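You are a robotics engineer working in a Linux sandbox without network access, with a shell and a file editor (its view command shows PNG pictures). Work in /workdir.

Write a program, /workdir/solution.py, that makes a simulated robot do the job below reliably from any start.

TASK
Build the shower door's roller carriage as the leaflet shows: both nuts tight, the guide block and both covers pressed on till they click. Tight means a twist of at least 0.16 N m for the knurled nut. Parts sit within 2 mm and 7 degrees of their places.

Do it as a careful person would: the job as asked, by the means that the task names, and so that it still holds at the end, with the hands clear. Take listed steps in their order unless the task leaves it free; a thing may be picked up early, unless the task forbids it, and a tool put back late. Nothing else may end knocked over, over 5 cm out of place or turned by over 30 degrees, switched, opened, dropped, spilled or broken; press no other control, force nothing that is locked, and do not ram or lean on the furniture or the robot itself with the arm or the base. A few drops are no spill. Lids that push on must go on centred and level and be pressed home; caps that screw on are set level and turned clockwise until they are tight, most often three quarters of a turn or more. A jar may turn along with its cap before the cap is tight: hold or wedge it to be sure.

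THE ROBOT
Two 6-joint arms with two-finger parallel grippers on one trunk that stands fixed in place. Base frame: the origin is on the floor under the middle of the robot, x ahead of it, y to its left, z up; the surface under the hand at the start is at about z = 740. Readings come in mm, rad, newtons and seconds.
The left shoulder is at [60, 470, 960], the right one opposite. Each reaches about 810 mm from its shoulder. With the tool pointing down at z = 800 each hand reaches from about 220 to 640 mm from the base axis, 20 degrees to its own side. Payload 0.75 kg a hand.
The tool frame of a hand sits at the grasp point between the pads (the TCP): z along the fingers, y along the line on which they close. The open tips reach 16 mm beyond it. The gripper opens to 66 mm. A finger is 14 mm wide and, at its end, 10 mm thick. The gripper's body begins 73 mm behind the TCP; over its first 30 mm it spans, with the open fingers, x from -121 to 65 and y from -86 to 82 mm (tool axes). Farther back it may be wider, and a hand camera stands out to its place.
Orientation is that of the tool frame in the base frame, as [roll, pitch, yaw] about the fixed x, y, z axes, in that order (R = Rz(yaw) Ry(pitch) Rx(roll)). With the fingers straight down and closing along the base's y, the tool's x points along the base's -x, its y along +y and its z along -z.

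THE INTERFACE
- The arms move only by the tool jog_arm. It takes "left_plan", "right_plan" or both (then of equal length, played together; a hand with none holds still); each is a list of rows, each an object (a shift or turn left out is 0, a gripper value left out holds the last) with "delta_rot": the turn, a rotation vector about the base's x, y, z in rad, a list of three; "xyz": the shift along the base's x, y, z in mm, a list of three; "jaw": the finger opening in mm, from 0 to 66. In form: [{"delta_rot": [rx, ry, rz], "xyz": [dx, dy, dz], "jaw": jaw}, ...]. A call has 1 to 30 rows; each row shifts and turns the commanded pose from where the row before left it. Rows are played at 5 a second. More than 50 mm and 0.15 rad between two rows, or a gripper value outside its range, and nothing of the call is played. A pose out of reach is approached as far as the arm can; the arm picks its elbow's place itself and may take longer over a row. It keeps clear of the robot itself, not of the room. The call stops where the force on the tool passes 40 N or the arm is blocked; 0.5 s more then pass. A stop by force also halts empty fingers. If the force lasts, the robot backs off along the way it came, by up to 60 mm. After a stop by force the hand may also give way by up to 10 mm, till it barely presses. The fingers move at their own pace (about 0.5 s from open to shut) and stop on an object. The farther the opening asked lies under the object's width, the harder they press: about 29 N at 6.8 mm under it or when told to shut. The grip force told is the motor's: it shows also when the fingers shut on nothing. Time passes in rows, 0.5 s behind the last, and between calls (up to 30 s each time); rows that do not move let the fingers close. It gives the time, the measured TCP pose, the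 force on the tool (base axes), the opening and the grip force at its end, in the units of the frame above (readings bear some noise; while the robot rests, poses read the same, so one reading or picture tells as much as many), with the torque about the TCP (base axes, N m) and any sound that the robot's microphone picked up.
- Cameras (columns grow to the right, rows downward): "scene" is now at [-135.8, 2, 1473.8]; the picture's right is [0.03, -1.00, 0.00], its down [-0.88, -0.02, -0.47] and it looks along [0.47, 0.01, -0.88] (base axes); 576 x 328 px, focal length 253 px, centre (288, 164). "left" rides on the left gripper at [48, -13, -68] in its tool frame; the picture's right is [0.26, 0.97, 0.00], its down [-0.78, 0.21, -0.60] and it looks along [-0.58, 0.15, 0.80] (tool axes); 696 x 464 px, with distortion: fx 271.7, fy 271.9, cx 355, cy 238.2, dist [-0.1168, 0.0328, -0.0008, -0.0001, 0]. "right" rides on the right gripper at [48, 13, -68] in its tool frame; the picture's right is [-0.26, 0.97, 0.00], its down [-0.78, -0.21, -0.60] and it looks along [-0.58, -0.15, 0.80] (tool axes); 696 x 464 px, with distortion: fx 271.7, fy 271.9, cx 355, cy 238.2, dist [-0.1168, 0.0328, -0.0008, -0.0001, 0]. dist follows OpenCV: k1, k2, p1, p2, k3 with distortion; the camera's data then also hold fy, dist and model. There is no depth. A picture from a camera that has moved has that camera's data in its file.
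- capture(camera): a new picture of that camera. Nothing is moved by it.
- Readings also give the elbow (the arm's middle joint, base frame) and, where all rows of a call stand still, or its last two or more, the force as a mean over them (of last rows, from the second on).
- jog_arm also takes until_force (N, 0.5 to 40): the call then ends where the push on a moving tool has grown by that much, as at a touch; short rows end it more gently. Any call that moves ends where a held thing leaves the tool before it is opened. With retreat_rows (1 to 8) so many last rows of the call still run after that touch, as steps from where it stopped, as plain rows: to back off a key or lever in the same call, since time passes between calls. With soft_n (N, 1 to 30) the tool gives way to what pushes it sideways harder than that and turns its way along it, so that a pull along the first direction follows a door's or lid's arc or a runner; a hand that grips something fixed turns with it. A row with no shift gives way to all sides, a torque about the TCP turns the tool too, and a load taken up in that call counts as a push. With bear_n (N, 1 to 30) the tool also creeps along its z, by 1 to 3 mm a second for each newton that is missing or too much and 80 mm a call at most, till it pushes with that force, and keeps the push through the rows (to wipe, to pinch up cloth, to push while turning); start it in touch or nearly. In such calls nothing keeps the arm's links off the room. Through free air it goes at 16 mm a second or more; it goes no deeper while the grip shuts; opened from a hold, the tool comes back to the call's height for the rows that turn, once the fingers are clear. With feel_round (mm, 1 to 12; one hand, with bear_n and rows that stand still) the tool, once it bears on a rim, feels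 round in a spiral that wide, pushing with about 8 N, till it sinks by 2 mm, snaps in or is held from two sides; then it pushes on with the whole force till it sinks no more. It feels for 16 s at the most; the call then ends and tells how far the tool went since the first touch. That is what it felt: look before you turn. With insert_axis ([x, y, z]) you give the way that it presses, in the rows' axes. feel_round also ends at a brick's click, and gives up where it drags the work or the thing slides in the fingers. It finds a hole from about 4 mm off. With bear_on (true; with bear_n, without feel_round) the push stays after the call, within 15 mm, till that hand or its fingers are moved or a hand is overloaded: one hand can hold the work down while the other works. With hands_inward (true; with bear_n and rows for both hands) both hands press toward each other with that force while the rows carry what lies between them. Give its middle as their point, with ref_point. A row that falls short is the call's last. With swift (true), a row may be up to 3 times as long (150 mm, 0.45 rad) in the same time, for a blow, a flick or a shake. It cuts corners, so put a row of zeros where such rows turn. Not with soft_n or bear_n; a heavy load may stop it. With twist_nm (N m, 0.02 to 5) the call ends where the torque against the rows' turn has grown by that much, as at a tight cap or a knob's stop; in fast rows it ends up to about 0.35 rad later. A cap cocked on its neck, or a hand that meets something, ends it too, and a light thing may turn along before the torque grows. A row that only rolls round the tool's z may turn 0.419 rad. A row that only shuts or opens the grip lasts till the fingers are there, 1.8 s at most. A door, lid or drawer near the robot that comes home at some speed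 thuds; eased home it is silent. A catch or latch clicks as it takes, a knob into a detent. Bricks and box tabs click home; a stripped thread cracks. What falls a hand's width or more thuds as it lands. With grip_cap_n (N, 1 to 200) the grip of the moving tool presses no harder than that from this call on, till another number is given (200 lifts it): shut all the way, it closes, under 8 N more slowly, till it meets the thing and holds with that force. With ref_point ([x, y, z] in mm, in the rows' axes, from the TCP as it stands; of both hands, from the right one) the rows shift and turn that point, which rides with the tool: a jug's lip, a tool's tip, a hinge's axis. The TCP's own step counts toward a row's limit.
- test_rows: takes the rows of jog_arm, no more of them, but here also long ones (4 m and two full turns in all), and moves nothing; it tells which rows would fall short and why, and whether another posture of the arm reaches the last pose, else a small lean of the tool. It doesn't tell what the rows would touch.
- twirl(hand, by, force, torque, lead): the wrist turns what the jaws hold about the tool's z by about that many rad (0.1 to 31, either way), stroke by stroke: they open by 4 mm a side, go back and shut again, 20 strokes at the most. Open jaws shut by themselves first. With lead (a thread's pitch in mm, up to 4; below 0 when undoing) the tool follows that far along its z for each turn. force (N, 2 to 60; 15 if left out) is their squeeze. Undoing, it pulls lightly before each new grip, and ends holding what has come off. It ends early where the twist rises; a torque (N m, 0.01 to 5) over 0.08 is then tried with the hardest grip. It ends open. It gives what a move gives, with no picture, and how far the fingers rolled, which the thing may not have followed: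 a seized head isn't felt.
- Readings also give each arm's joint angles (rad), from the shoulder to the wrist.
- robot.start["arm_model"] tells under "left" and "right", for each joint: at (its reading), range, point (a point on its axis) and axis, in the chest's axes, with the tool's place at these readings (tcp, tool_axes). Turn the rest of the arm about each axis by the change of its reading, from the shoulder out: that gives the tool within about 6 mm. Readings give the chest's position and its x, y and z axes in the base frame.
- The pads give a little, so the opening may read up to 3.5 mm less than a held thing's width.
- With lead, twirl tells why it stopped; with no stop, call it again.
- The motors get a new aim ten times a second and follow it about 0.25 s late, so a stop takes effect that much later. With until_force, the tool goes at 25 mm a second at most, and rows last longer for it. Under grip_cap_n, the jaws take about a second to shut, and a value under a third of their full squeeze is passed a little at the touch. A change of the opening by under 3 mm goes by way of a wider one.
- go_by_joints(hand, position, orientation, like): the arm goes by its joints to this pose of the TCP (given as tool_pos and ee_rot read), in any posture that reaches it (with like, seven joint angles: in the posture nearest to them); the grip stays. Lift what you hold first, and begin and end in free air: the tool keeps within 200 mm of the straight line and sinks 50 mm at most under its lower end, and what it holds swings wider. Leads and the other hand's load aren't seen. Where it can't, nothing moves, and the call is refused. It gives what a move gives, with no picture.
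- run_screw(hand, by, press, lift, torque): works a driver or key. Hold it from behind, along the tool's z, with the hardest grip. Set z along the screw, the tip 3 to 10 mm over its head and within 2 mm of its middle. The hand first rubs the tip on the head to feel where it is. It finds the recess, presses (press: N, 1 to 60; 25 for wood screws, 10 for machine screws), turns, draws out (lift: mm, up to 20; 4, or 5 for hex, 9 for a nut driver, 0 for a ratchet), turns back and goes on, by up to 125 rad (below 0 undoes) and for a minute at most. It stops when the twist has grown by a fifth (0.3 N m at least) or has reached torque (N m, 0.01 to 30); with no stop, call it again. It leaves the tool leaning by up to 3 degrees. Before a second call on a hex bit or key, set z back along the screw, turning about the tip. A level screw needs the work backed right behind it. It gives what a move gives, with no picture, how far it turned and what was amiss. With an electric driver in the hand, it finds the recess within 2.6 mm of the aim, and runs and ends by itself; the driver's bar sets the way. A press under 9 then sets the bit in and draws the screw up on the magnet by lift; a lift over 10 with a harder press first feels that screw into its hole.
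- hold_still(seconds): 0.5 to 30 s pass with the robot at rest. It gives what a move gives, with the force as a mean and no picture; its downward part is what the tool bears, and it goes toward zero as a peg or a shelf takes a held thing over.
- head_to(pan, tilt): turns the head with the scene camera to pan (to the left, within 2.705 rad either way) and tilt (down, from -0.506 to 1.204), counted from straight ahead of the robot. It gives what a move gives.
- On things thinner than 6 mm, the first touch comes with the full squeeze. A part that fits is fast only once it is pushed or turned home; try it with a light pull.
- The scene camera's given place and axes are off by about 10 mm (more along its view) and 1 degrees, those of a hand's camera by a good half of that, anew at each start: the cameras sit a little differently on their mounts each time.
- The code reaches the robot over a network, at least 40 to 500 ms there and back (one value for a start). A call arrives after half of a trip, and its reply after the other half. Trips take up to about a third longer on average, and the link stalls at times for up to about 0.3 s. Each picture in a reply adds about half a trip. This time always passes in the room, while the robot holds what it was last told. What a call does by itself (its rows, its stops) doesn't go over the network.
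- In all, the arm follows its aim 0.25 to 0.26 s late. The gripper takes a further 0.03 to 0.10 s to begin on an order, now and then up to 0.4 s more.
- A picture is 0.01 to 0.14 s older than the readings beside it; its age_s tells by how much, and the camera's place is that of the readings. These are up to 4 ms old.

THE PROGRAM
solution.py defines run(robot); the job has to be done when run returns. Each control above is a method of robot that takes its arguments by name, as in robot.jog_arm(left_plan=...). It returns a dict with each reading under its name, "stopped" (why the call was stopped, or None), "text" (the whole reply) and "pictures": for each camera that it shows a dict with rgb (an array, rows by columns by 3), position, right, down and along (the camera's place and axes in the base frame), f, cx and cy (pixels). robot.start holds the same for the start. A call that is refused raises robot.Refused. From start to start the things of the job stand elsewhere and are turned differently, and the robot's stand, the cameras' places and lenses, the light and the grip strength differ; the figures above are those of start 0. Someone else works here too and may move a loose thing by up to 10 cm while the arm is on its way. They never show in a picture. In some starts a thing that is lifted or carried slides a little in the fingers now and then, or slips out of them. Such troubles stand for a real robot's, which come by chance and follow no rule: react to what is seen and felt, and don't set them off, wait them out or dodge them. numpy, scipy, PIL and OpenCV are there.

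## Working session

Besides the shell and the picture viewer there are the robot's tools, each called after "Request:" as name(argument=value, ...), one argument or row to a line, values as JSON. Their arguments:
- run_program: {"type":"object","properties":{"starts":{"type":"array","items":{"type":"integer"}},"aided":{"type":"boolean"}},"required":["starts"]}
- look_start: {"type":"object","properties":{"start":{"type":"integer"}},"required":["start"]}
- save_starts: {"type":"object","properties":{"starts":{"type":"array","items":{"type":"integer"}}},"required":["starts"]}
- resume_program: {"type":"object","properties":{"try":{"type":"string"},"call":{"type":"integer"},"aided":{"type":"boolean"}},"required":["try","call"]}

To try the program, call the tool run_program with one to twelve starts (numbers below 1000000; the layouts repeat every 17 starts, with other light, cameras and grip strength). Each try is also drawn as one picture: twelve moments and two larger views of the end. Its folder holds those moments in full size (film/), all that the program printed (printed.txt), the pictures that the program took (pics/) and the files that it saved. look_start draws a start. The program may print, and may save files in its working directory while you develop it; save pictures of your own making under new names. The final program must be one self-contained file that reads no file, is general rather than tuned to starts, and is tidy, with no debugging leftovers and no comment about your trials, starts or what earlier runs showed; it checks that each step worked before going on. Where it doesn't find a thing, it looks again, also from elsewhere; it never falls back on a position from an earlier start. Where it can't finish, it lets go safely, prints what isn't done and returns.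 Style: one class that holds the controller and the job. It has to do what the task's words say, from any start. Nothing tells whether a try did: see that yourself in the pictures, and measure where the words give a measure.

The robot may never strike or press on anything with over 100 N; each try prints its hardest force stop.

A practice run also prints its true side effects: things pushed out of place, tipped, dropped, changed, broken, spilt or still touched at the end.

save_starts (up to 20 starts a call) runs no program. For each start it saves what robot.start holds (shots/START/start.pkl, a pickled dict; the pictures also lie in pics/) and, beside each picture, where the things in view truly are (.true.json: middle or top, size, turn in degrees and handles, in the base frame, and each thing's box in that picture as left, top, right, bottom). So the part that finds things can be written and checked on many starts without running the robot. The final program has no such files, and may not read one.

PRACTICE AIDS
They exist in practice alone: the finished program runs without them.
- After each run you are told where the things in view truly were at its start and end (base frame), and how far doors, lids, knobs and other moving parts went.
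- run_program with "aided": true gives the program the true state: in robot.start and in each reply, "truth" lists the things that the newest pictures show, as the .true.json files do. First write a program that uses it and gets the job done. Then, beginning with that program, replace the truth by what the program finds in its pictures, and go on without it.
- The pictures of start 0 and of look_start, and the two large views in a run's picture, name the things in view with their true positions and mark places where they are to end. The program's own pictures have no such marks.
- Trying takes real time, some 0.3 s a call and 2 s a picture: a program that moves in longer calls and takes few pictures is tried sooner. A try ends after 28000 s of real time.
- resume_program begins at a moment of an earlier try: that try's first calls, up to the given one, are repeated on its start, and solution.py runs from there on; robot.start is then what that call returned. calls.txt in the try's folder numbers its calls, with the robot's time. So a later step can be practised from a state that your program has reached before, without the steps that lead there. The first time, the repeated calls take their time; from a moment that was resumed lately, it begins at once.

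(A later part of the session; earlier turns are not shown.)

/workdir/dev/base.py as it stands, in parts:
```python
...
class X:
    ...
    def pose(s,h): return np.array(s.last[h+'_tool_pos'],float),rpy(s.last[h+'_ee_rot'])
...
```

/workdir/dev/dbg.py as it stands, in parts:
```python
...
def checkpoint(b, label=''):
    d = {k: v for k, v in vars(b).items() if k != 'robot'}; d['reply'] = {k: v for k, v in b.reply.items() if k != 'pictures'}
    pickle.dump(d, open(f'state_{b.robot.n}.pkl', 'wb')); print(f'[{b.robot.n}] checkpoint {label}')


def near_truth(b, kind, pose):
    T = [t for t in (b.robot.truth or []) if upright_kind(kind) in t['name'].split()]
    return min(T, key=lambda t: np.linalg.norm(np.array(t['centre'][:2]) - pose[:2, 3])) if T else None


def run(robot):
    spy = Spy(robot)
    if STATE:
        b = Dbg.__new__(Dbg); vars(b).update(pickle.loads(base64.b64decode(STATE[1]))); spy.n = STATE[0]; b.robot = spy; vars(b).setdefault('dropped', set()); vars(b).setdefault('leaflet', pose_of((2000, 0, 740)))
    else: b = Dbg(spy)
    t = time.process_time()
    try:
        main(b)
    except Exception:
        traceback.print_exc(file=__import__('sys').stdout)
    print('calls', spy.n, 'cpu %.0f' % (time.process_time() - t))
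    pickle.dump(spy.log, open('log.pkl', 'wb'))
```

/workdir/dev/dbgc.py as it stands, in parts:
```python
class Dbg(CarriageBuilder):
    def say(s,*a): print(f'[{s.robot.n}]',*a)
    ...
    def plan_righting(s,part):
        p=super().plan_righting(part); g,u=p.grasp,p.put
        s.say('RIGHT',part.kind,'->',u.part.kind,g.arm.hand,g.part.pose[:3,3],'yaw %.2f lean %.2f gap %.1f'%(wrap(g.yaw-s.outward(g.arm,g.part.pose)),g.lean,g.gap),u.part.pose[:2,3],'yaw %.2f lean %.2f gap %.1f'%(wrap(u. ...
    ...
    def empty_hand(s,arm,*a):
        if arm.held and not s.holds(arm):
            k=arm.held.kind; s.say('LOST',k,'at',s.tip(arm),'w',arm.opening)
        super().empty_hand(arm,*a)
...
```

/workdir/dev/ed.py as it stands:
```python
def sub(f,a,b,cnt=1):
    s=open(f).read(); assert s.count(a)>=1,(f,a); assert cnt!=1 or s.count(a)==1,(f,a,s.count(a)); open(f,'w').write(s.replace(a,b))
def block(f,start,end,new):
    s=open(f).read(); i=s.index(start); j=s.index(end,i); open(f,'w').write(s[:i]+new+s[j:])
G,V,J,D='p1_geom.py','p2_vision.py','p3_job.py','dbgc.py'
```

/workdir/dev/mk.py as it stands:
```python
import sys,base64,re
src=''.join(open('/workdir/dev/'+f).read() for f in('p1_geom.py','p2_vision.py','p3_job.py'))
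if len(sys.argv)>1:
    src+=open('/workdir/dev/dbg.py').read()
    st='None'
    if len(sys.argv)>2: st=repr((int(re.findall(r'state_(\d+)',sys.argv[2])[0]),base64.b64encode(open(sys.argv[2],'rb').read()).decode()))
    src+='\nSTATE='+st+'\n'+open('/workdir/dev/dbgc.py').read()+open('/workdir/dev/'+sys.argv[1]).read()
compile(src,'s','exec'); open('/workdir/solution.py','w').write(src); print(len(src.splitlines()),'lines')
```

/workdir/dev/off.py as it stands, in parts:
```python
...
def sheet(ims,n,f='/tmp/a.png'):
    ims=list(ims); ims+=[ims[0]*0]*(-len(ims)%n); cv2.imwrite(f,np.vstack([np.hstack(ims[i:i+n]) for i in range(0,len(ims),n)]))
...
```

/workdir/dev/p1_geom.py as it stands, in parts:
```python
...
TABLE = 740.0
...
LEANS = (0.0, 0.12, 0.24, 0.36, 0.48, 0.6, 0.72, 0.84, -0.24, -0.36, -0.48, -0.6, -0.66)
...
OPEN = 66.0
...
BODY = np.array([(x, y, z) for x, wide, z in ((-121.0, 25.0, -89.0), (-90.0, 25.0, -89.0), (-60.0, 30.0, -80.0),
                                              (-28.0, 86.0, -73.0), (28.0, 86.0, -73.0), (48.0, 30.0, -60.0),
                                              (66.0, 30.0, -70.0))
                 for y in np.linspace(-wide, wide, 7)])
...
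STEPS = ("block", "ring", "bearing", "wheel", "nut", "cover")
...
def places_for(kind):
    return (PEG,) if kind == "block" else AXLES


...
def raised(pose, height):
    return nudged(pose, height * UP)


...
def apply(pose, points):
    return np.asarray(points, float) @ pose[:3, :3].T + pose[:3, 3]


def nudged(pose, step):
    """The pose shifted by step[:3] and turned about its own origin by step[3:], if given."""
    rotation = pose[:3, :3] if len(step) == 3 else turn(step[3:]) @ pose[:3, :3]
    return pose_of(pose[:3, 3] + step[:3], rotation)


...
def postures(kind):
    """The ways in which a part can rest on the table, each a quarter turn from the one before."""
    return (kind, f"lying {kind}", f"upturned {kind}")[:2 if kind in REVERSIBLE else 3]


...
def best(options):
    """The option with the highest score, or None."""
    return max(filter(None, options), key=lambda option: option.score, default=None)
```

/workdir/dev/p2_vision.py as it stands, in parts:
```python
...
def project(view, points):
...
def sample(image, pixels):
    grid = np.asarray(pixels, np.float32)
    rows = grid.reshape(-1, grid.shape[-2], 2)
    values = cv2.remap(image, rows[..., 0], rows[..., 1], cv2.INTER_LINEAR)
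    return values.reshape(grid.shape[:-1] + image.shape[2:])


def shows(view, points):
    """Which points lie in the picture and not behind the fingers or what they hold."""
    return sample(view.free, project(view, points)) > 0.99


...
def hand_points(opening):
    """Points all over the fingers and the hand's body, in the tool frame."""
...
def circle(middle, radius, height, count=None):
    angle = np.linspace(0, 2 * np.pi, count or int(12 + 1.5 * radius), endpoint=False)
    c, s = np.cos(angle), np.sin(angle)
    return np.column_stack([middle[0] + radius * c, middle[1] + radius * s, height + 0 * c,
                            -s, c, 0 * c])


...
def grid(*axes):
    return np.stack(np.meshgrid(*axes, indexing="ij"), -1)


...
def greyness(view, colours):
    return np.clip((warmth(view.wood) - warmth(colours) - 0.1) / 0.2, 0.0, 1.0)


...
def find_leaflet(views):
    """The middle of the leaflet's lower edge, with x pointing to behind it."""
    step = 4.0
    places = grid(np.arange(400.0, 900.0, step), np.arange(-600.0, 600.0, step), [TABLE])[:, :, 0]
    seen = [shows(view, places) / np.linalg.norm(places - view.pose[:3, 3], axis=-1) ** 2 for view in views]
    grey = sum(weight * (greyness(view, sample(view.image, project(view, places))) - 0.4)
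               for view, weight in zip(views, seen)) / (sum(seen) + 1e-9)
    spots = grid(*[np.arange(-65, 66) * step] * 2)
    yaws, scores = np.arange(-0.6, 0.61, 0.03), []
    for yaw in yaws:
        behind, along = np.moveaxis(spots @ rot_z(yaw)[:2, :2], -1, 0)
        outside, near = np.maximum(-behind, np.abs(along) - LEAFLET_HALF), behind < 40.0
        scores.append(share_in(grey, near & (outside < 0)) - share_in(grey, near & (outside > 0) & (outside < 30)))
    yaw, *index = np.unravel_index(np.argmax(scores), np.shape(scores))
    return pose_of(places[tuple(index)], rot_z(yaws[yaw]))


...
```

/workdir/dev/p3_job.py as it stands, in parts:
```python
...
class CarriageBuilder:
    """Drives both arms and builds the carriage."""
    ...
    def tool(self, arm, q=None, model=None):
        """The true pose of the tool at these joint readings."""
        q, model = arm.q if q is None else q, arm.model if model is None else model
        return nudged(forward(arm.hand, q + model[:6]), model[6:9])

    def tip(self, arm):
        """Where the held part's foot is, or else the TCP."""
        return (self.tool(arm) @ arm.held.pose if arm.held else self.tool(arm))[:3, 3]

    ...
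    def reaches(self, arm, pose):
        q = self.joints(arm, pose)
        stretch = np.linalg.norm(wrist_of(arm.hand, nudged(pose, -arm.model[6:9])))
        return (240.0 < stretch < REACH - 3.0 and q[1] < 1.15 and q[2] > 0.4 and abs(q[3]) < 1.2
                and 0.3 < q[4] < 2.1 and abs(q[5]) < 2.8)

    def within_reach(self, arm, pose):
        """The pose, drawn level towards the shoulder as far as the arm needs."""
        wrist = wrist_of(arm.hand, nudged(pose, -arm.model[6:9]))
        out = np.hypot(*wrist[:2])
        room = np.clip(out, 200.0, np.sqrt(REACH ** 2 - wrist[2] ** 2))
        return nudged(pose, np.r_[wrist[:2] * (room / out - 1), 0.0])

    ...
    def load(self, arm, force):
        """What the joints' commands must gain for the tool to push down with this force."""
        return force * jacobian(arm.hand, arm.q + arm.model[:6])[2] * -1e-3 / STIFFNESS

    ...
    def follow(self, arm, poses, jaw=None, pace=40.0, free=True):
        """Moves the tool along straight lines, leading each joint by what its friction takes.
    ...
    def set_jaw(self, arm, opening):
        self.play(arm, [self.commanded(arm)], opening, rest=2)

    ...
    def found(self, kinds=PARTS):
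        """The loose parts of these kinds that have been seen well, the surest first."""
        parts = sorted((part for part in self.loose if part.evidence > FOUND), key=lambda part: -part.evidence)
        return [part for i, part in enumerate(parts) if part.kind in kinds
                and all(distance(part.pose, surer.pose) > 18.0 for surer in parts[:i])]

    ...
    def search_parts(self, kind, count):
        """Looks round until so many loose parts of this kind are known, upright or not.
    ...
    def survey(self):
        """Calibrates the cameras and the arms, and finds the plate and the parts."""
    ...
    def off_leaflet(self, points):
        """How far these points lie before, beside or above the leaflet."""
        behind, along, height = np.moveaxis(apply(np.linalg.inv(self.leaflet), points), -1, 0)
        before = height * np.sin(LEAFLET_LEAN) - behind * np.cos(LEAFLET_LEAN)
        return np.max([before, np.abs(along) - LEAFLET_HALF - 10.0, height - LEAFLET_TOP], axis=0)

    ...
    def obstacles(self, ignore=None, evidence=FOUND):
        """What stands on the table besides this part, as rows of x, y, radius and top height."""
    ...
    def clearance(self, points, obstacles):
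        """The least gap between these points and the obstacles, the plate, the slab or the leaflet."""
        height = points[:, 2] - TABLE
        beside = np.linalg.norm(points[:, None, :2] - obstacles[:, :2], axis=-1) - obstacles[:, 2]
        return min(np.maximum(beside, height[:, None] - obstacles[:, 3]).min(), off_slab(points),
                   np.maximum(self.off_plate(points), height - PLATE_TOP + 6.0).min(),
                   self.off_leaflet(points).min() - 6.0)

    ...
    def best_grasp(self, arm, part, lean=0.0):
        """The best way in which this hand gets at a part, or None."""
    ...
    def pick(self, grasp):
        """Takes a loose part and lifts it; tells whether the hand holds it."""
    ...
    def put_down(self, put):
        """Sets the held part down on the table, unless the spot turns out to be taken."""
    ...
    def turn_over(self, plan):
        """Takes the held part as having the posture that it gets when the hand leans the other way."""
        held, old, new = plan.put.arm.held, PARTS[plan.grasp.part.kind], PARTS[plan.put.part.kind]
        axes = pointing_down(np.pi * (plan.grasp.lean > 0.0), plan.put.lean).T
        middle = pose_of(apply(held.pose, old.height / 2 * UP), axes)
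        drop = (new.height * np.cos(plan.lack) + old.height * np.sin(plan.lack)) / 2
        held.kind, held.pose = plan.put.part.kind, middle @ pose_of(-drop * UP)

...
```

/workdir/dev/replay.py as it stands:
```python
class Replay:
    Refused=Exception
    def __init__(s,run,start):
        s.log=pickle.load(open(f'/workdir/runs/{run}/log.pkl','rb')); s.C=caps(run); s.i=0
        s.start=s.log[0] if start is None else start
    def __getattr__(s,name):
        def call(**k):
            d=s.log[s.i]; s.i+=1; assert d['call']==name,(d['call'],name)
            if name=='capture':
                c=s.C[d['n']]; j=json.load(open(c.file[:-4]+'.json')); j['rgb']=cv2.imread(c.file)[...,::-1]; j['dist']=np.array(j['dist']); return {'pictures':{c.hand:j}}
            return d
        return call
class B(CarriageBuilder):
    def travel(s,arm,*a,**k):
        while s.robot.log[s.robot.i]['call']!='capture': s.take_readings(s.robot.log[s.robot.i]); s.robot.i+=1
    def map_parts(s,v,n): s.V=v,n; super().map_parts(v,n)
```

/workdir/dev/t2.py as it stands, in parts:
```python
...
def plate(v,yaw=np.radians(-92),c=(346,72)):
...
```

```bash
cd /workdir/dev; export OMP_NUM_THREADS=1
cat > /tmp/t.py <<'E'
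exec(open('/workdir/dev/off.py').read()); exec(open('/workdir/dev/replay.py').read())
for run in sys.argv[1:]:
    r=Replay(run,None); b=B(r); b.survey(); del b.robot
    b.truth=[t for d in r.log for t in d.get('truth') or []]
    for v in b.V[0]+b.V[1]: v.image=np.float16(v.image); v.free=np.uint8(v.free)
    pickle.dump(vars(b),open(f'/tmp/sv_{run}.pkl','wb'))
E
cp /tmp/t.py mksv.py; python3 mksv.py 025_start20 025_start39 & python3 mksv.py 025_start59; wait
cat >> off.py <<'E'
def loadsv(run):
    b=CarriageBuilder.__new__(CarriageBuilder); vars(b).update(pickle.load(open(f'/tmp/sv_{run}.pkl','rb')))
    for v in b.V[0]+b.V[1]: v.image=np.float32(v.image); v.free=np.float32(v.free)
    return b
E
cat > /tmp/t.py <<'E'
exec(open('/workdir/dev/off.py').read())
ims=[]
for run in ('025_start20','025_start39','025_start59'):
    b=loadsv(run); views=b.V[0]; step=2.
    places = grid(np.arange(400.0, 900.0, step), np.arange(-600.0, 600.0, step), [TABLE])[:, :, 0]
    seen = [shows(view, places) / np.linalg.norm(places - view.pose[:3, 3], axis=-1) ** 2 for view in views]
    col=sum(w[...,None]*sample(v.image,project(v,places)) for v,w in zip(views,seen))/(sum(seen)+1e-9)[...,None]
    grey = sum(weight * (greyness(view, sample(view.image, project(view, places))) - 0.4) for view, weight in zip(views, seen)) / (sum(seen) + 1e-9)
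    a=np.uint8(np.clip(col[...,::-1],0,255)).copy(); g=np.uint8(np.dstack([(grey+.4)*255]*3).clip(0,255))
    for s in (-1,1):
        p=apply(b.leaflet,(0,s*210,0)); 
        for im in (a,g): cv2.circle(im,(int((p[1]+600)/step),int((p[0]-400)/step)),2,(0,0,255),-1)
    ims+=[a,g]
sheet(ims,2)
E
python3 /tmp/t.py
```

```text
(no output)
```

View /tmp/a.png

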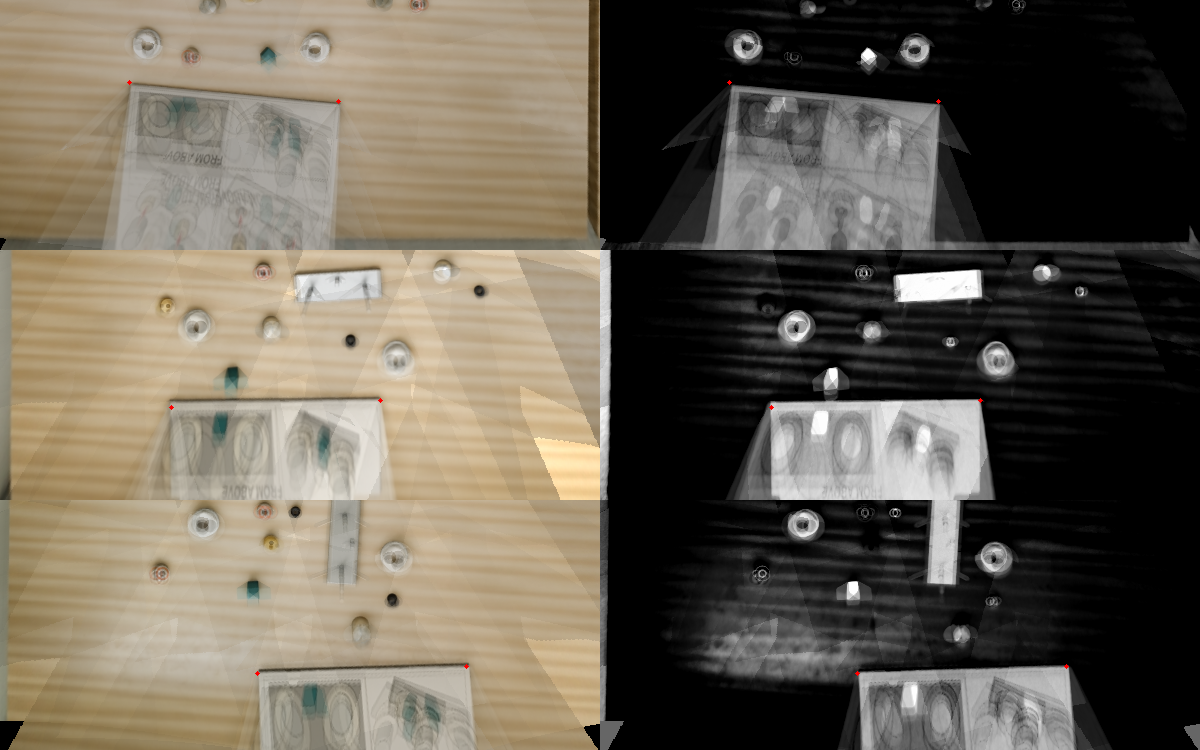

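```bash
cd /workdir/dev; export OMP_NUM_THREADS=1
python3 - <<'E'
from ed import *
sub(V,"behind < 40.0","behind < 24.0")
sub(J,"self.off_leaflet(points).min() - 6.0)","self.off_leaflet(points).min() - 10.0)")
E
cat > e12.py <<'E'
def drop(b,kind,rng):
    parts=b.found([kind]); part=parts[rng.integers(len(parts))]
    g=best(g for arm in b.arms for lean in LEANS[:7] for g in [b.best_grasp(arm,part,lean)] if g and not setattr(g,'score',g.score-12*lean))
    if not b.pick(g): b.empty_hand(g.arm); return False
    arm=g.arm; t=b.tool(arm)
    for _ in range(30):
        step=np.r_[rng.uniform(-40,40,2),rng.uniform(30,50),0,0,0]; a=rng.uniform(0,6.3); step[3:5]=rng.uniform(.5,1.0)*np.array([np.cos(a),np.sin(a)])
        p=nudged(t,step)
        if b.reaches(arm,p) and b.clearance(apply(p,hand_points(OPEN)),b.obstacles())>15 and apply(p,BODY)[:,2].min()>TABLE+40: break
    else: p=raised(t,40)
    b.follow(arm,[raised(t,40),p]); b.say('DROP',kind,b.tip(arm)); b.set_jaw(arm,OPEN); b.set_jaw(arm,5.); b.follow(arm,[b.within_reach(arm,raised(t,60))])
    b.empty_hand(arm); return True
def main(b):
    b.survey()
    for kind in STEPS: b.search_parts(kind,len(places_for(kind)))
    rng=np.random.default_rng(int(b.plate.pose[0,3]*1000))
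    for kind in STEPS[::-1]:
        if not drop(b,kind,rng): continue
        checkpoint(b,'dropped '+kind); n=b.robot.n
        try:
            for _ in range(8):
                b.search_parts(kind,len(places_for(kind)))
                T=b.found(postures(kind)[1:])
                if not T: b.say('RECOVERED',kind,b.robot.n-n,[(p.pose[:3,3],(near_truth(b,kind,p.pose) or {}).get('tilt')) for p in b.found([kind])]); break
                plan=b.plan_righting(T[0])
                if b.pick(plan.grasp):
                    if plan.put.part.kind!=plan.grasp.part.kind: b.turn_over(plan)
                    b.put_down(plan.put)
                b.empty_hand(plan.put.arm,plan.put.lean)
            else: b.say('FAILED',kind)
        except Unfinished as e: b.say('FAILED',e)
E
cat >> dbgc.py <<'E'
    def strays(s,view,kind):
        for spot in super().strays(view,kind): s.say('stray',kind,spot[:3,3]); yield spot
E
python3 - <<'E'
s=open('/workdir/dev/dbg.py').read()
if 'QUIET' not in s:
    s=s.replace("def run(robot):\n    spy","""_print = print
LOUD = ('survey', 'DROP', 'RECOVERED', 'FAILED', 'LOST', 'STOPPED', 'Stopped', 'built', 'REWORK', 'GONE', 'calls ', 'pop')
def print(*a):
    # QUIET: all goes to detail.txt, only the main events to the reply
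    t = ' '.join(map(str, a))
    with open('detail.txt', 'a') as f: f.write(t + '\\n')
    if any(w in t for w in LOUD) and ('INSPECT' not in t or 'GONE' in t): _print(t[:150])


def run(robot):
    spy""")
    open('/workdir/dev/dbg.py','w').write(s)
E
python3 mk.py e12.py
```

```text
2061 lines
```

Request:
run_program(
  starts=[21,26,28,31,35,44],
  aided=true,
)

```text
start 21: the program ran to its end; ended at 913 s after 336 calls; force stops 0; side effects: none; picture: runs/026_start21/film.png
truly, at the start (base frame, mm): carriage plate middle [288.0, 65.0, 768.0], turned -87.0 degrees; spacer ring middle [478.0, 14.0, 745.0], turned -8.0 degrees; ball bearing middle [335.0, 254.0, 747.0], turned 145.0 degrees; grooved wheel middle [392.0, 36.0, 749.0], turned -62.0 degrees; spacer ring middle [430.0, -142.0, 745.0], turned 13.0 degrees; ball bearing middle [490.0, 114.0, 747.0], turned 92.0 degrees; grooved wheel middle [501.0, -112.0, 749.0], turned -5.0 degrees; axle cover middle [430.0, 137.0, 750.0], turned -78.0 degrees; knurled nut middle [298.0, 189.0, 747.0], turned 15.0 degrees; axle cover middle [274.0, -225.0, 750.0], turned 45.0 degrees; guide block middle [223.0, -50.0, 753.0], turned -103.0 degrees; leaflet middle [677.0, 14.0, 873.0], turned -92.0 degrees
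truly, at the end (base frame, mm): carriage plate middle [288.0, 65.0, 768.0], turned -87.0 degrees; spacer ring middle [494.0, 48.0, 745.0], turned -4.0 degrees; ball bearing middle [295.0, 207.0, 747.0], turned 146.0 degrees; grooved wheel middle [357.0, 93.0, 749.0], turned -34.0 degrees; spacer ring middle [430.0, -142.0, 745.0], turned 13.0 degrees; ball bearing middle [490.0, 114.0, 747.0], turned 92.0 degrees; grooved wheel middle [501.0, -112.0, 749.0], turned -5.0 degrees; knurled nut middle [215.0, 0.0, 747.0], turned -70.0 degrees; axle cover middle [350.0, -133.0, 750.0], turned -29.0 degrees; knurled nut middle [257.0, 221.0, 747.0], turned 19.0 degrees; guide block middle [185.0, -176.0, 753.0], turned -94.0 degrees
[53] survey t 98.0 plate [283.88  64.84] -87.7 votes 9.99 leaflet [584.  16.] -2 [('nut', 294, 189, 1.0), ('cover', 426, 136, 1.5), ('bearing', 332, 2
[61] DROP cover [437.6  102.53 806.07]
[64] LOST cover at [425.93 134.65 828.59] w 4.3
[119] RECOVERED cover 52 [(array([ 268.55, -224.69,  740.  ]), 0), (array([ 345.14, -133.42,  740.  ]), 0)]
[130] DROP wheel [367.73  73.52 808.7 ]
[133] LOST wheel at [387.27  33.97 828.89] w 4.3
[152] RECOVERED wheel 16 [(array([ 496.18, -112.66,  740.  ]), 0), (array([353.08,  92.97, 740.  ]), 0)]
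[160] DROP bearing [307.12 224.2  815.73]
[163] LOST bearing at [333.3  250.8  836.75] w 4.2
[180] RECOVERED bearing 14 [(array([485.28, 113.29, 740.  ]), 0), (array([291.7 , 206.66, 740.  ]), 0)]
[188] DROP ring [499.98  58.92 806.04]
[191] LOST ring at [468.03  19.6  828.09] w 4.4
[210] RECOVERED ring 16 [(array([ 425.15, -143.24,  740.  ]), 0), (array([489.25,  46.78, 740.  ]), 0)]
[220] DROP block [221.66 -65.13 817.3 ]
[223] LOST block at [220.98 -50.4  829.37] w 4.2
[283] STOPPED stopped (left hand): the arm was blocked (hand on the robot's body); the commanded pose is now the measured one
[328] RECOVERED block 102 [(array([ 178.99, -174.85,  740.  ]), 0)]
calls 328 cpu 225

start 26: the program ran to its end; ended at 793 s after 305 calls; force stops 0; side effects: none; picture: runs/026_start26/film.png
truly, at the start (base frame, mm): carriage plate middle [365.0, -19.0, 768.0], turned 10.0 degrees; spacer ring middle [566.0, 291.0, 745.0], turned 158.0 degrees; ball bearing middle [350.0, 184.0, 747.0], turned 145.0 degrees; grooved wheel middle [299.0, 102.0, 749.0], turned -64.0 degrees; spacer ring middle [557.0, 182.0, 745.0], turned 49.0 degrees; ball bearing middle [339.0, -263.0, 747.0], turned -93.0 degrees; grooved wheel middle [358.0, -135.0, 749.0], turned 159.0 degrees; knurled nut middle [554.0, -160.0, 747.0], turned -26.0 degrees; axle cover middle [495.0, 172.0, 750.0], turned 20.0 degrees; knurled nut middle [645.0, 195.0, 747.0], turned 102.0 degrees; axle cover middle [498.0, 8.0, 750.0], turned -164.0 degrees; guide block middle [506.0, -158.0, 753.0], turned -172.0 degrees; leaflet middle [746.0, -55.0, 873.0], turned -91.0 degrees
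truly, at the end (base frame, mm): carriage plate middle [365.0, -19.0, 768.0], turned 10.0 degrees; spacer ring middle [655.0, 223.0, 745.0], turned -77.0 degrees; ball bearing middle [319.0, 163.0, 747.0], turned 26.0 degrees; grooved wheel middle [299.0, 102.0, 749.0], turned -64.0 degrees; spacer ring middle [557.0, 182.0, 745.0], turned 49.0 degrees; ball bearing middle [339.0, -263.0, 747.0], turned -93.0 degrees; grooved wheel middle [382.0, -160.0, 749.0], turned 141.0 degrees; knurled nut middle [554.0, -160.0, 747.0], turned -26.0 degrees; axle cover middle [429.0, 149.0, 750.0], turned -78.0 degrees; knurled nut middle [645.0, 195.0, 747.0], turned 102.0 degrees; axle cover middle [498.0, 9.0, 750.0], turned -163.0 degrees; guide block middle [469.0, -101.0, 753.0], turned 6.0 degrees; leaflet middle [746.0, -55.0, 873.0], turned -91.0 degrees
[53] survey t 97.8 plate [364.34 -23.07] 9.4 votes 8.92 leaflet [652. -56.] -2 [('wheel', 299, 97, 1.3), ('ring', 569, 284, 1.1), ('bearing', 350, 179
[84] DROP cover [545.86 179.21 820.97]
[87] LOST cover at [498.84 166.97 829.59] w 4.9
[141] RECOVERED cover 51 [(array([497.  ,   1.67, 740.  ]), 0), (array([430.12, 144.44, 740.  ]), 0)]
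[154] DROP wheel [ 357.48 -138.07  825.73]
[157] LOST wheel at [ 359.01 -136.08  831.65] w 5.6
[176] RECOVERED wheel 16 [(array([298.85,  98.59, 740.  ]), 0), (array([ 379.18, -164.16,  740.  ]), 0)]
[185] DROP bearing [364.72 153.8  806.08]
[188] LOST bearing at [353.11 177.56 837.33] w 4.8
[207] RECOVERED bearing 16 [(array([ 336.07, -266.73,  740.  ]), 0), (array([320.29, 159.35, 740.  ]), 180)]
[216] DROP ring [592.74 293.19 824.16]
[219] LOST ring at [572.02 285.72 830.23] w 5.2
[236] RECOVERED ring 14 [(array([557.92, 175.16, 740.  ]), 0), (array([659.98, 215.72, 740.  ]), 180)]
[246] DROP block [ 503.24 -130.01  818.15]
[249] LOST block at [ 505.12 -161.47  829.32] w 3.9
[305] RECOVERED block 53 [(array([490.78, -51.34, 740.  ]), 0), (array([ 467.2 , -106.88,  740.  ]), 0)]
calls 305 cpu 169

start 28: the program ran to its end; ended at 857 s after 333 calls; force stops 0; side effects: none; picture: runs/026_start28/film.png
truly, at the start (base frame, mm): carriage plate middle [389.0, -6.0, 768.0], turned -91.0 degrees; spacer ring middle [476.0, -70.0, 745.0], turned 96.0 degrees; ball bearing middle [545.0, 81.0, 747.0], turned -31.0 degrees; grooved wheel middle [515.0, 209.0, 749.0], turned -93.0 degrees; spacer ring middle [392.0, 139.0, 745.0], turned -94.0 degrees; ball bearing middle [321.0, 111.0, 747.0], turned 176.0 degrees; grooved wheel middle [439.0, -178.0, 749.0], turned -23.0 degrees; knurled nut middle [469.0, 151.0, 747.0], turned -2.0 degrees; axle cover middle [352.0, 213.0, 750.0], turned 23.0 degrees; knurled nut middle [583.0, -86.0, 747.0], turned 156.0 degrees; axle cover middle [316.0, -71.0, 750.0], turned 35.0 degrees; guide block middle [490.0, 22.0, 753.0], turned -166.0 degrees
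truly, at the end (base frame, mm): carriage plate middle [389.0, -6.0, 768.0], turned -91.0 degrees; spacer ring middle [475.0, -70.0, 745.0], turned 96.0 degrees; ball bearing middle [545.0, 81.0, 747.0], turned -31.0 degrees; grooved wheel middle [552.0, 232.0, 749.0], turned -75.0 degrees; spacer ring middle [275.0, 193.0, 745.0], turned -69.0 degrees; ball bearing middle [316.0, 38.0, 747.0], turned 129.0 degrees; grooved wheel middle [439.0, -178.0, 749.0], turned -23.0 degrees; knurled nut middle [428.0, 274.0, 747.0], turned 57.0 degrees; axle cover middle [352.0, 213.0, 750.0], turned 23.0 degrees; knurled nut middle [583.0, -86.0, 747.0], turned 156.0 degrees; axle cover middle [350.0, -215.0, 750.0], turned 112.0 degrees; guide block middle [529.0, -221.0, 753.0], turned 28.0 degrees; leaflet middle [728.0, -86.0, 873.0], turned -89.0 degrees
[53] survey t 94.2 plate [387.82  -2.67] -90.7 votes 8.77 leaflet [644. -84.] 2 [('bearing', 317, 113, 1.6), ('cover', 348, 216, 0.9), ('nut', 465, 15
[63] DROP cover [340.12 -88.2  820.85]
[66] LOST cover at [318.31 -64.9  833.78] w 4.2
[122] RECOVERED cover 53 [(array([349.08, 215.88, 740.  ]), 0), (array([ 351.14, -212.8 ,  740.  ]), 0)]
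[132] DROP nut [443.03 169.65 823.62]
[135] LOST nut at [467.85 152.89 829.62] w 4.2
[196] RECOVERED nut 58 [(array([583.11, -79.97, 740.  ]), 0), (array([424.2 , 277.12, 740.  ]), 0)]
[205] DROP wheel [536.67 231.59 815.47]
[208] LOST wheel at [508.85 215.45 826.22] w 5.6
[227] RECOVERED wheel 16 [(array([ 440.45, -174.72,  740.  ]), 0), (array([549.66, 237.48, 740.  ]), 0)]
[236] DROP bearing [339.09  86.59 809.14]
[239] LOST bearing at [318.54 108.75 833.2 ] w 4.6
[256] RECOVERED bearing 14 [(array([542.46,  85.92, 740.  ]), 0), (array([313.71,  40.29, 740.  ]), 180)]
[264] DROP ring [363.78 147.14 811.75]
[267] LOST ring at [337.8  134.66 836.21] w 5.4
[286] RECOVERED ring 16 [(array([475.26, -65.78, 740.  ]), 0), (array([271.72, 194.96, 740.  ]), 0)]
[294] DROP block [478.     8.31 818.98]
[297] LOST block at [485.66  31.82 826.99] w 5.9
[333] RECOVERED block 33 [(array([ 530.19, -216.7 ,  740.  ]), 0)]
calls 333 cpu 171

start 31: the program ran to its end; ended at 676 s after 274 calls; force stops 0; side effects: none; picture: runs/026_start31/film.png
truly, at the start (base frame, mm): carriage plate middle [305.0, -88.0, 768.0], turned -171.0 degrees; spacer ring middle [238.0, 170.0, 745.0], turned -117.0 degrees; ball bearing middle [340.0, 212.0, 747.0], turned -77.0 degrees; grooved wheel middle [467.0, -81.0, 749.0], turned -107.0 degrees; spacer ring middle [270.0, 22.0, 745.0], turned -30.0 degrees; ball bearing middle [399.0, 145.0, 747.0], turned -99.0 degrees; grooved wheel middle [444.0, -338.0, 749.0], turned 158.0 degrees; knurled nut middle [351.0, -213.0, 747.0], turned 84.0 degrees; axle cover middle [327.0, 116.0, 750.0], turned -92.0 degrees; knurled nut middle [403.0, 241.0, 747.0], turned 145.0 degrees; axle cover middle [503.0, 69.0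, 750.0], turned 56.0 degrees; guide block middle [471.0, -146.0, 753.0], turned -65.0 degrees; leaflet middle [667.0, -53.0, 873.0], turned -89.0 degrees
truly, at the end (base frame, mm): carriage plate middle [305.0, -88.0, 768.0], turned -171.0 degrees; spacer ring middle [231.0, 200.0, 745.0], turned -113.0 degrees; ball bearing middle [311.0, 275.0, 747.0], turned -84.0 degrees; grooved wheel middle [517.0, -113.0, 749.0], turned -106.0 degrees; spacer ring middle [270.0, 22.0, 745.0], turned -30.0 degrees; ball bearing middle [399.0, 145.0, 747.0], turned -99.0 degrees; knurled nut middle [355.0, -160.0, 747.0], turned 104.0 degrees; axle cover middle [385.0, 76.0, 750.0], turned -92.0 degrees; knurled nut middle [403.0, 241.0, 747.0], turned 145.0 degrees; axle cover middle [503.0, 69.0, 750.0], turned 56.0 degrees; guide block middle [308.0, -240.0, 753.0], turned -174.0 degrees; leaflet middle [667.0, -53.0, 873.0], turned -89.0 degrees
[53] survey t 93.2 plate [302.81 -87.22] -170.9 votes 9.46 leaflet [572. -52.] -2 [('ring', 233, 171, 0.9), ('cover', 322, 117, 1.0), ('nut', 398, 243
[63] DROP cover [356.72  79.54 824.24]
[66] LOST cover at [325.53 114.78 832.18] w 5.2
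[83] RECOVERED cover 14 [(array([501.03,  70.43, 740.  ]), 0), (array([381.58,  77.89, 740.  ]), 0)]
[93] DROP nut [ 353.87 -159.06  827.88]
[96] LOST nut at [ 351.37 -210.03  832.75] w 4.8
[115] RECOVERED nut 16 [(array([398.3 , 243.96, 740.  ]), 0), (array([ 352.23, -158.17,  740.  ]), 0)]
[126] DROP bearing [306.29 251.79 812.96]
[129] LOST bearing at [338.35 214.16 831.81] w 5.3
[146] RECOVERED bearing 14 [(array([395.11, 147.56, 740.  ]), 0), (array([306.12, 277.15, 740.  ]), 0)]
[155] DROP ring [240.48 200.15 815.5 ]
[158] LOST ring at [236.9  174.73 832.88] w 5.2
[175] RECOVERED ring 14 [(array([267.17,  24.03, 740.  ]), 0), (array([226.56, 201.61, 740.  ]), 0)]
[185] DROP block [ 452.54 -187.39  820.79]
[188] LOST block at [ 468.96 -143.7   828.12] w 5.8
[274] RECOVERED block 83 [(array([ 305.76, -239.4 ,  740.  ]), 0)]
calls 274 cpu 134

start 35: the program ran to its end; ended at 909 s after 341 calls; force stops 0; side effects: none; picture: runs/026_start35/film.png
truly, at the start (base frame, mm): carriage plate middle [346.0, 72.0, 768.0], turned -92.0 degrees; spacer ring middle [368.0, 197.0, 745.0], turned -56.0 degrees; ball bearing middle [330.0, 288.0, 747.0], turned -4.0 degrees; grooved wheel middle [423.0, 309.0, 749.0], turned 89.0 degrees; spacer ring middle [452.0, -120.0, 745.0], turned -106.0 degrees; ball bearing middle [279.0, -164.0, 747.0], turned -153.0 degrees; grooved wheel middle [449.0, -24.0, 749.0], turned 105.0 degrees; knurled nut middle [341.0, -85.0, 747.0], turned 151.0 degrees; axle cover middle [267.0, 123.0, 750.0], turned 144.0 degrees; knurled nut middle [424.0, 165.0, 747.0], turned -2.0 degrees; axle cover middle [484.0, 162.0, 750.0], turned 137.0 degrees; guide block middle [339.0, -249.0, 753.0], turned -110.0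 degrees
truly, at the end (base frame, mm): carriage plate middle [346.0, 72.0, 768.0], turned -92.0 degrees; spacer ring middle [368.0, 197.0, 745.0], turned -56.0 degrees; ball bearing middle [330.0, 288.0, 747.0], turned -4.0 degrees; grooved wheel middle [365.0, 333.0, 749.0], turned 89.0 degrees; spacer ring middle [512.0, -124.0, 745.0], turned 145.0 degrees; ball bearing middle [314.0, -143.0, 747.0], turned -153.0 degrees; grooved wheel middle [449.0, -24.0, 749.0], turned 105.0 degrees; knurled nut middle [365.0, -105.0, 747.0], turned 3.0 degrees; axle cover middle [267.0, 123.0, 750.0], turned 144.0 degrees; knurled nut middle [424.0, 165.0, 747.0], turned -2.0 degrees; axle cover middle [506.0, 257.0, 750.0], turned 4.0 degrees; guide block middle [352.0, -274.0, 753.0], turned -147.0 degrees
[53] survey t 104.7 plate [352.6   68.38] -91.8 votes 10.22 leaflet [612.  60.] -5 [('wheel', 429, 305, 1.4), ('bearing', 336, 284, 1.7), ('cover', 27
[61] DROP cover [489.71 163.48 821.31]
[64] LOST cover at [489.83 157.52 827.02] w 5.8
[119] RECOVERED cover 52 [(array([274.05, 119.03, 740.  ]), 0), (array([511.95, 252.81, 740.  ]), 0)]
[130] DROP nut [321.91 -69.52 822.25]
[133] LOST nut at [349.95 -84.58 831.33] w 4.6
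[189] RECOVERED nut 53 [(array([429.97, 161.38, 740.  ]), 0), (array([ 369.98, -107.69,  740.  ]), 0)]
[198] DROP wheel [403.2  317.22 814.71]
[201] LOST wheel at [434.08 303.48 833.15] w 4.2
[220] RECOVERED wheel 16 [(array([453.55, -27.62, 740.  ]), 0), (array([371.68, 329.79, 740.  ]), 0)]
[229] DROP bearing [ 318.45 -144.45  819.46]
[232] LOST bearing at [ 285.49 -165.51  828.15] w 4.0
[251] RECOVERED bearing 16 [(array([336.92, 284.57, 740.  ]), 0), (array([ 318.93, -145.72,  740.  ]), 0)]
[259] DROP ring [474.51 -74.61 817.17]
[262] LOST ring at [ 456.18 -119.99  828.62] w 4.3
[281] RECOVERED ring 16 [(array([374.44, 193.34, 740.  ]), 0), (array([ 516.83, -128.13,  740.  ]), 180)]
[290] DROP block [ 306.48 -222.18  815.87]
[293] LOST block at [ 344.14 -249.72  833.66] w 5.7
[341] RECOVERED block 45 [(array([ 356.32, -276.86,  740.  ]), 0)]
calls 341 cpu 161

start 44: the program ran to its end; ended at 1008 s after 328 calls; force stops 0; side effects: none; picture: runs/026_start44/film.png
truly, at the start (base frame, mm): carriage plate middle [256.0, 27.0, 768.0], turned -93.0 degrees; ball bearing middle [375.0, 271.0, 747.0], turned 97.0 degrees; grooved wheel middle [467.0, 292.0, 749.0], turned 96.0 degrees; spacer ring middle [380.0, -74.0, 745.0], turned 86.0 degrees; ball bearing middle [404.0, -128.0, 747.0], turned -154.0 degrees; grooved wheel middle [379.0, 130.0, 749.0], turned 27.0 degrees; knurled nut middle [467.0, -76.0, 747.0], turned 38.0 degrees; axle cover middle [449.0, -11.0, 750.0], turned 7.0 degrees; knurled nut middle [390.0, 17.0, 747.0], turned -147.0 degrees; axle cover middle [463.0, -212.0, 750.0], turned 82.0 degrees; guide block middle [277.0, -128.0, 753.0], turned -62.0 degrees; leaflet middle [669.0, -22.0, 873.0], turned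 -79.0 degrees
truly, at the end (base frame, mm): carriage plate middle [256.0, 27.0, 768.0], turned -93.0 degrees; spacer ring middle [404.0, 229.0, 745.0], turned 176.0 degrees; ball bearing middle [329.0, 293.0, 747.0], turned 97.0 degrees; grooved wheel middle [467.0, 292.0, 749.0], turned 96.0 degrees; spacer ring middle [380.0, -74.0, 745.0], turned 86.0 degrees; ball bearing middle [404.0, -128.0, 747.0], turned -154.0 degrees; grooved wheel middle [386.0, 123.0, 749.0], turned 173.0 degrees; knurled nut middle [461.0, -80.0, 747.0], turned 35.0 degrees; axle cover middle [490.0, 19.0, 750.0], turned -5.0 degrees; knurled nut middle [390.0, 17.0, 747.0], turned -147.0 degrees; axle cover middle [462.0, -240.0, 750.0], turned 84.0 degrees; guide block middle [302.0, -132.0, 753.0], turned 18.0 degrees; leaflet middle [669.0, -22.0, 873.0], turned -79.0 degrees
[53] survey t 122.3 plate [259.47  26.79] -93.2 votes 9.73 leaflet [584. -40.] 12 [('wheel', 469, 290, 0.8), ('bearing', 378, 270, 1.3), ('cover', 445
[71] DROP cover [ 462.79 -240.42  817.3 ]
[74] LOST cover at [ 470.41 -209.98  830.74] w 5.9
[91] RECOVERED cover 14 [(array([451.67, -14.51, 740.  ]), 0), (array([ 464.17, -241.62,  740.  ]), 0)]
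[100] DROP nut [465.71 -80.32 800.08]
[103] LOST nut at [470.66 -76.95 829.38] w 3.8
[122] RECOVERED nut 16 [(array([393.26,  16.5 , 740.  ]), 0), (array([463.41, -81.14, 740.  ]), 0)]
[135] DROP wheel [349.7  168.3  821.66]
[138] LOST wheel at [384.91 127.87 831.47] w 5.7
[194] RECOVERED wheel 53 [(array([470.22, 290.57, 740.  ]), 0), (array([388.4 , 122.69, 740.  ]), 0)]
[202] DROP bearing [382.41 300.33 806.91]
[205] LOST bearing at [381.93 269.16 833.47] w 5.7
[224] RECOVERED bearing 16 [(array([ 406.91, -128.77,  740.  ]), 0), (array([332.27, 293.14, 740.  ]), 0)]
[233] DROP ring [226.38 180.26 814.11]
[236] LOST ring at [202.73 142.21 828.57] w 3.9
[281] RECOVERED ring 42 [(array([382.42, -74.36, 740.  ]), 0), (array([406.95, 228.19, 740.  ]), 0)]
[292] DROP block [280.54 -77.62 813.09]
[295] LOST block at [ 282.05 -123.43  832.74] w 6.0
[328] RECOVERED block 30 [(array([ 304.52, -132.51,  740.  ]), 0)]
calls 328 cpu 178
```

```bash
cd /workdir; ls; ls dev; ls runs | tail -30; wc -l dev/p*.py
```

```text
dev
pics
runs
shots
solution.py
start0
ba.pkl
ba.py
bak
base.py
dbg.py
dbgc.py
e1.py
e10.py
e11.py
e12.py
e2.py
e3.py
e4.py
e5.py
e6.py
e7.py
e8.py
e9.py
ed.py
errs.py
finger.pkl
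fitfinger.py
fitfinger2.py
fitplate.py
full.py
kfit.py
kin.py
mk.py
mksv.py
mkviews.py
off.py
p1_geom.py
p1_old.txt
p2_vision.py
p3_job.py
p3_old.txt
pnp.pkl
pnp.py
post.py
replay.py
slides.py
t1.py
t10.py
t11.py
t12.py
t13.py
t14.py
t15.py
t16.py
t17.py
t18.py
t19.py
t2.py
t3.py
t4.py
t5.py
t6.py
t7.py
t8.py
t9.py
tr.py
tw.py
vis.py
020_start0
021_start0
021_start1
021_start10
021_start3
021_start5
021_start8
022_start0
023_start11
023_start12
023_start13
023_start14
023_start15
023_start16
023_start2
023_start4
023_start6
023_start7
023_start8
023_start9
024_start12
025_start20
025_start39
025_start59
026_start21
026_start26
026_start28
026_start31
026_start35
026_start44
  285 dev/p1_geom.py
  462 dev/p2_vision.py
 1133 dev/p3_job.py
   48 dev/pnp.py
   22 dev/post.py
 1950 total
```

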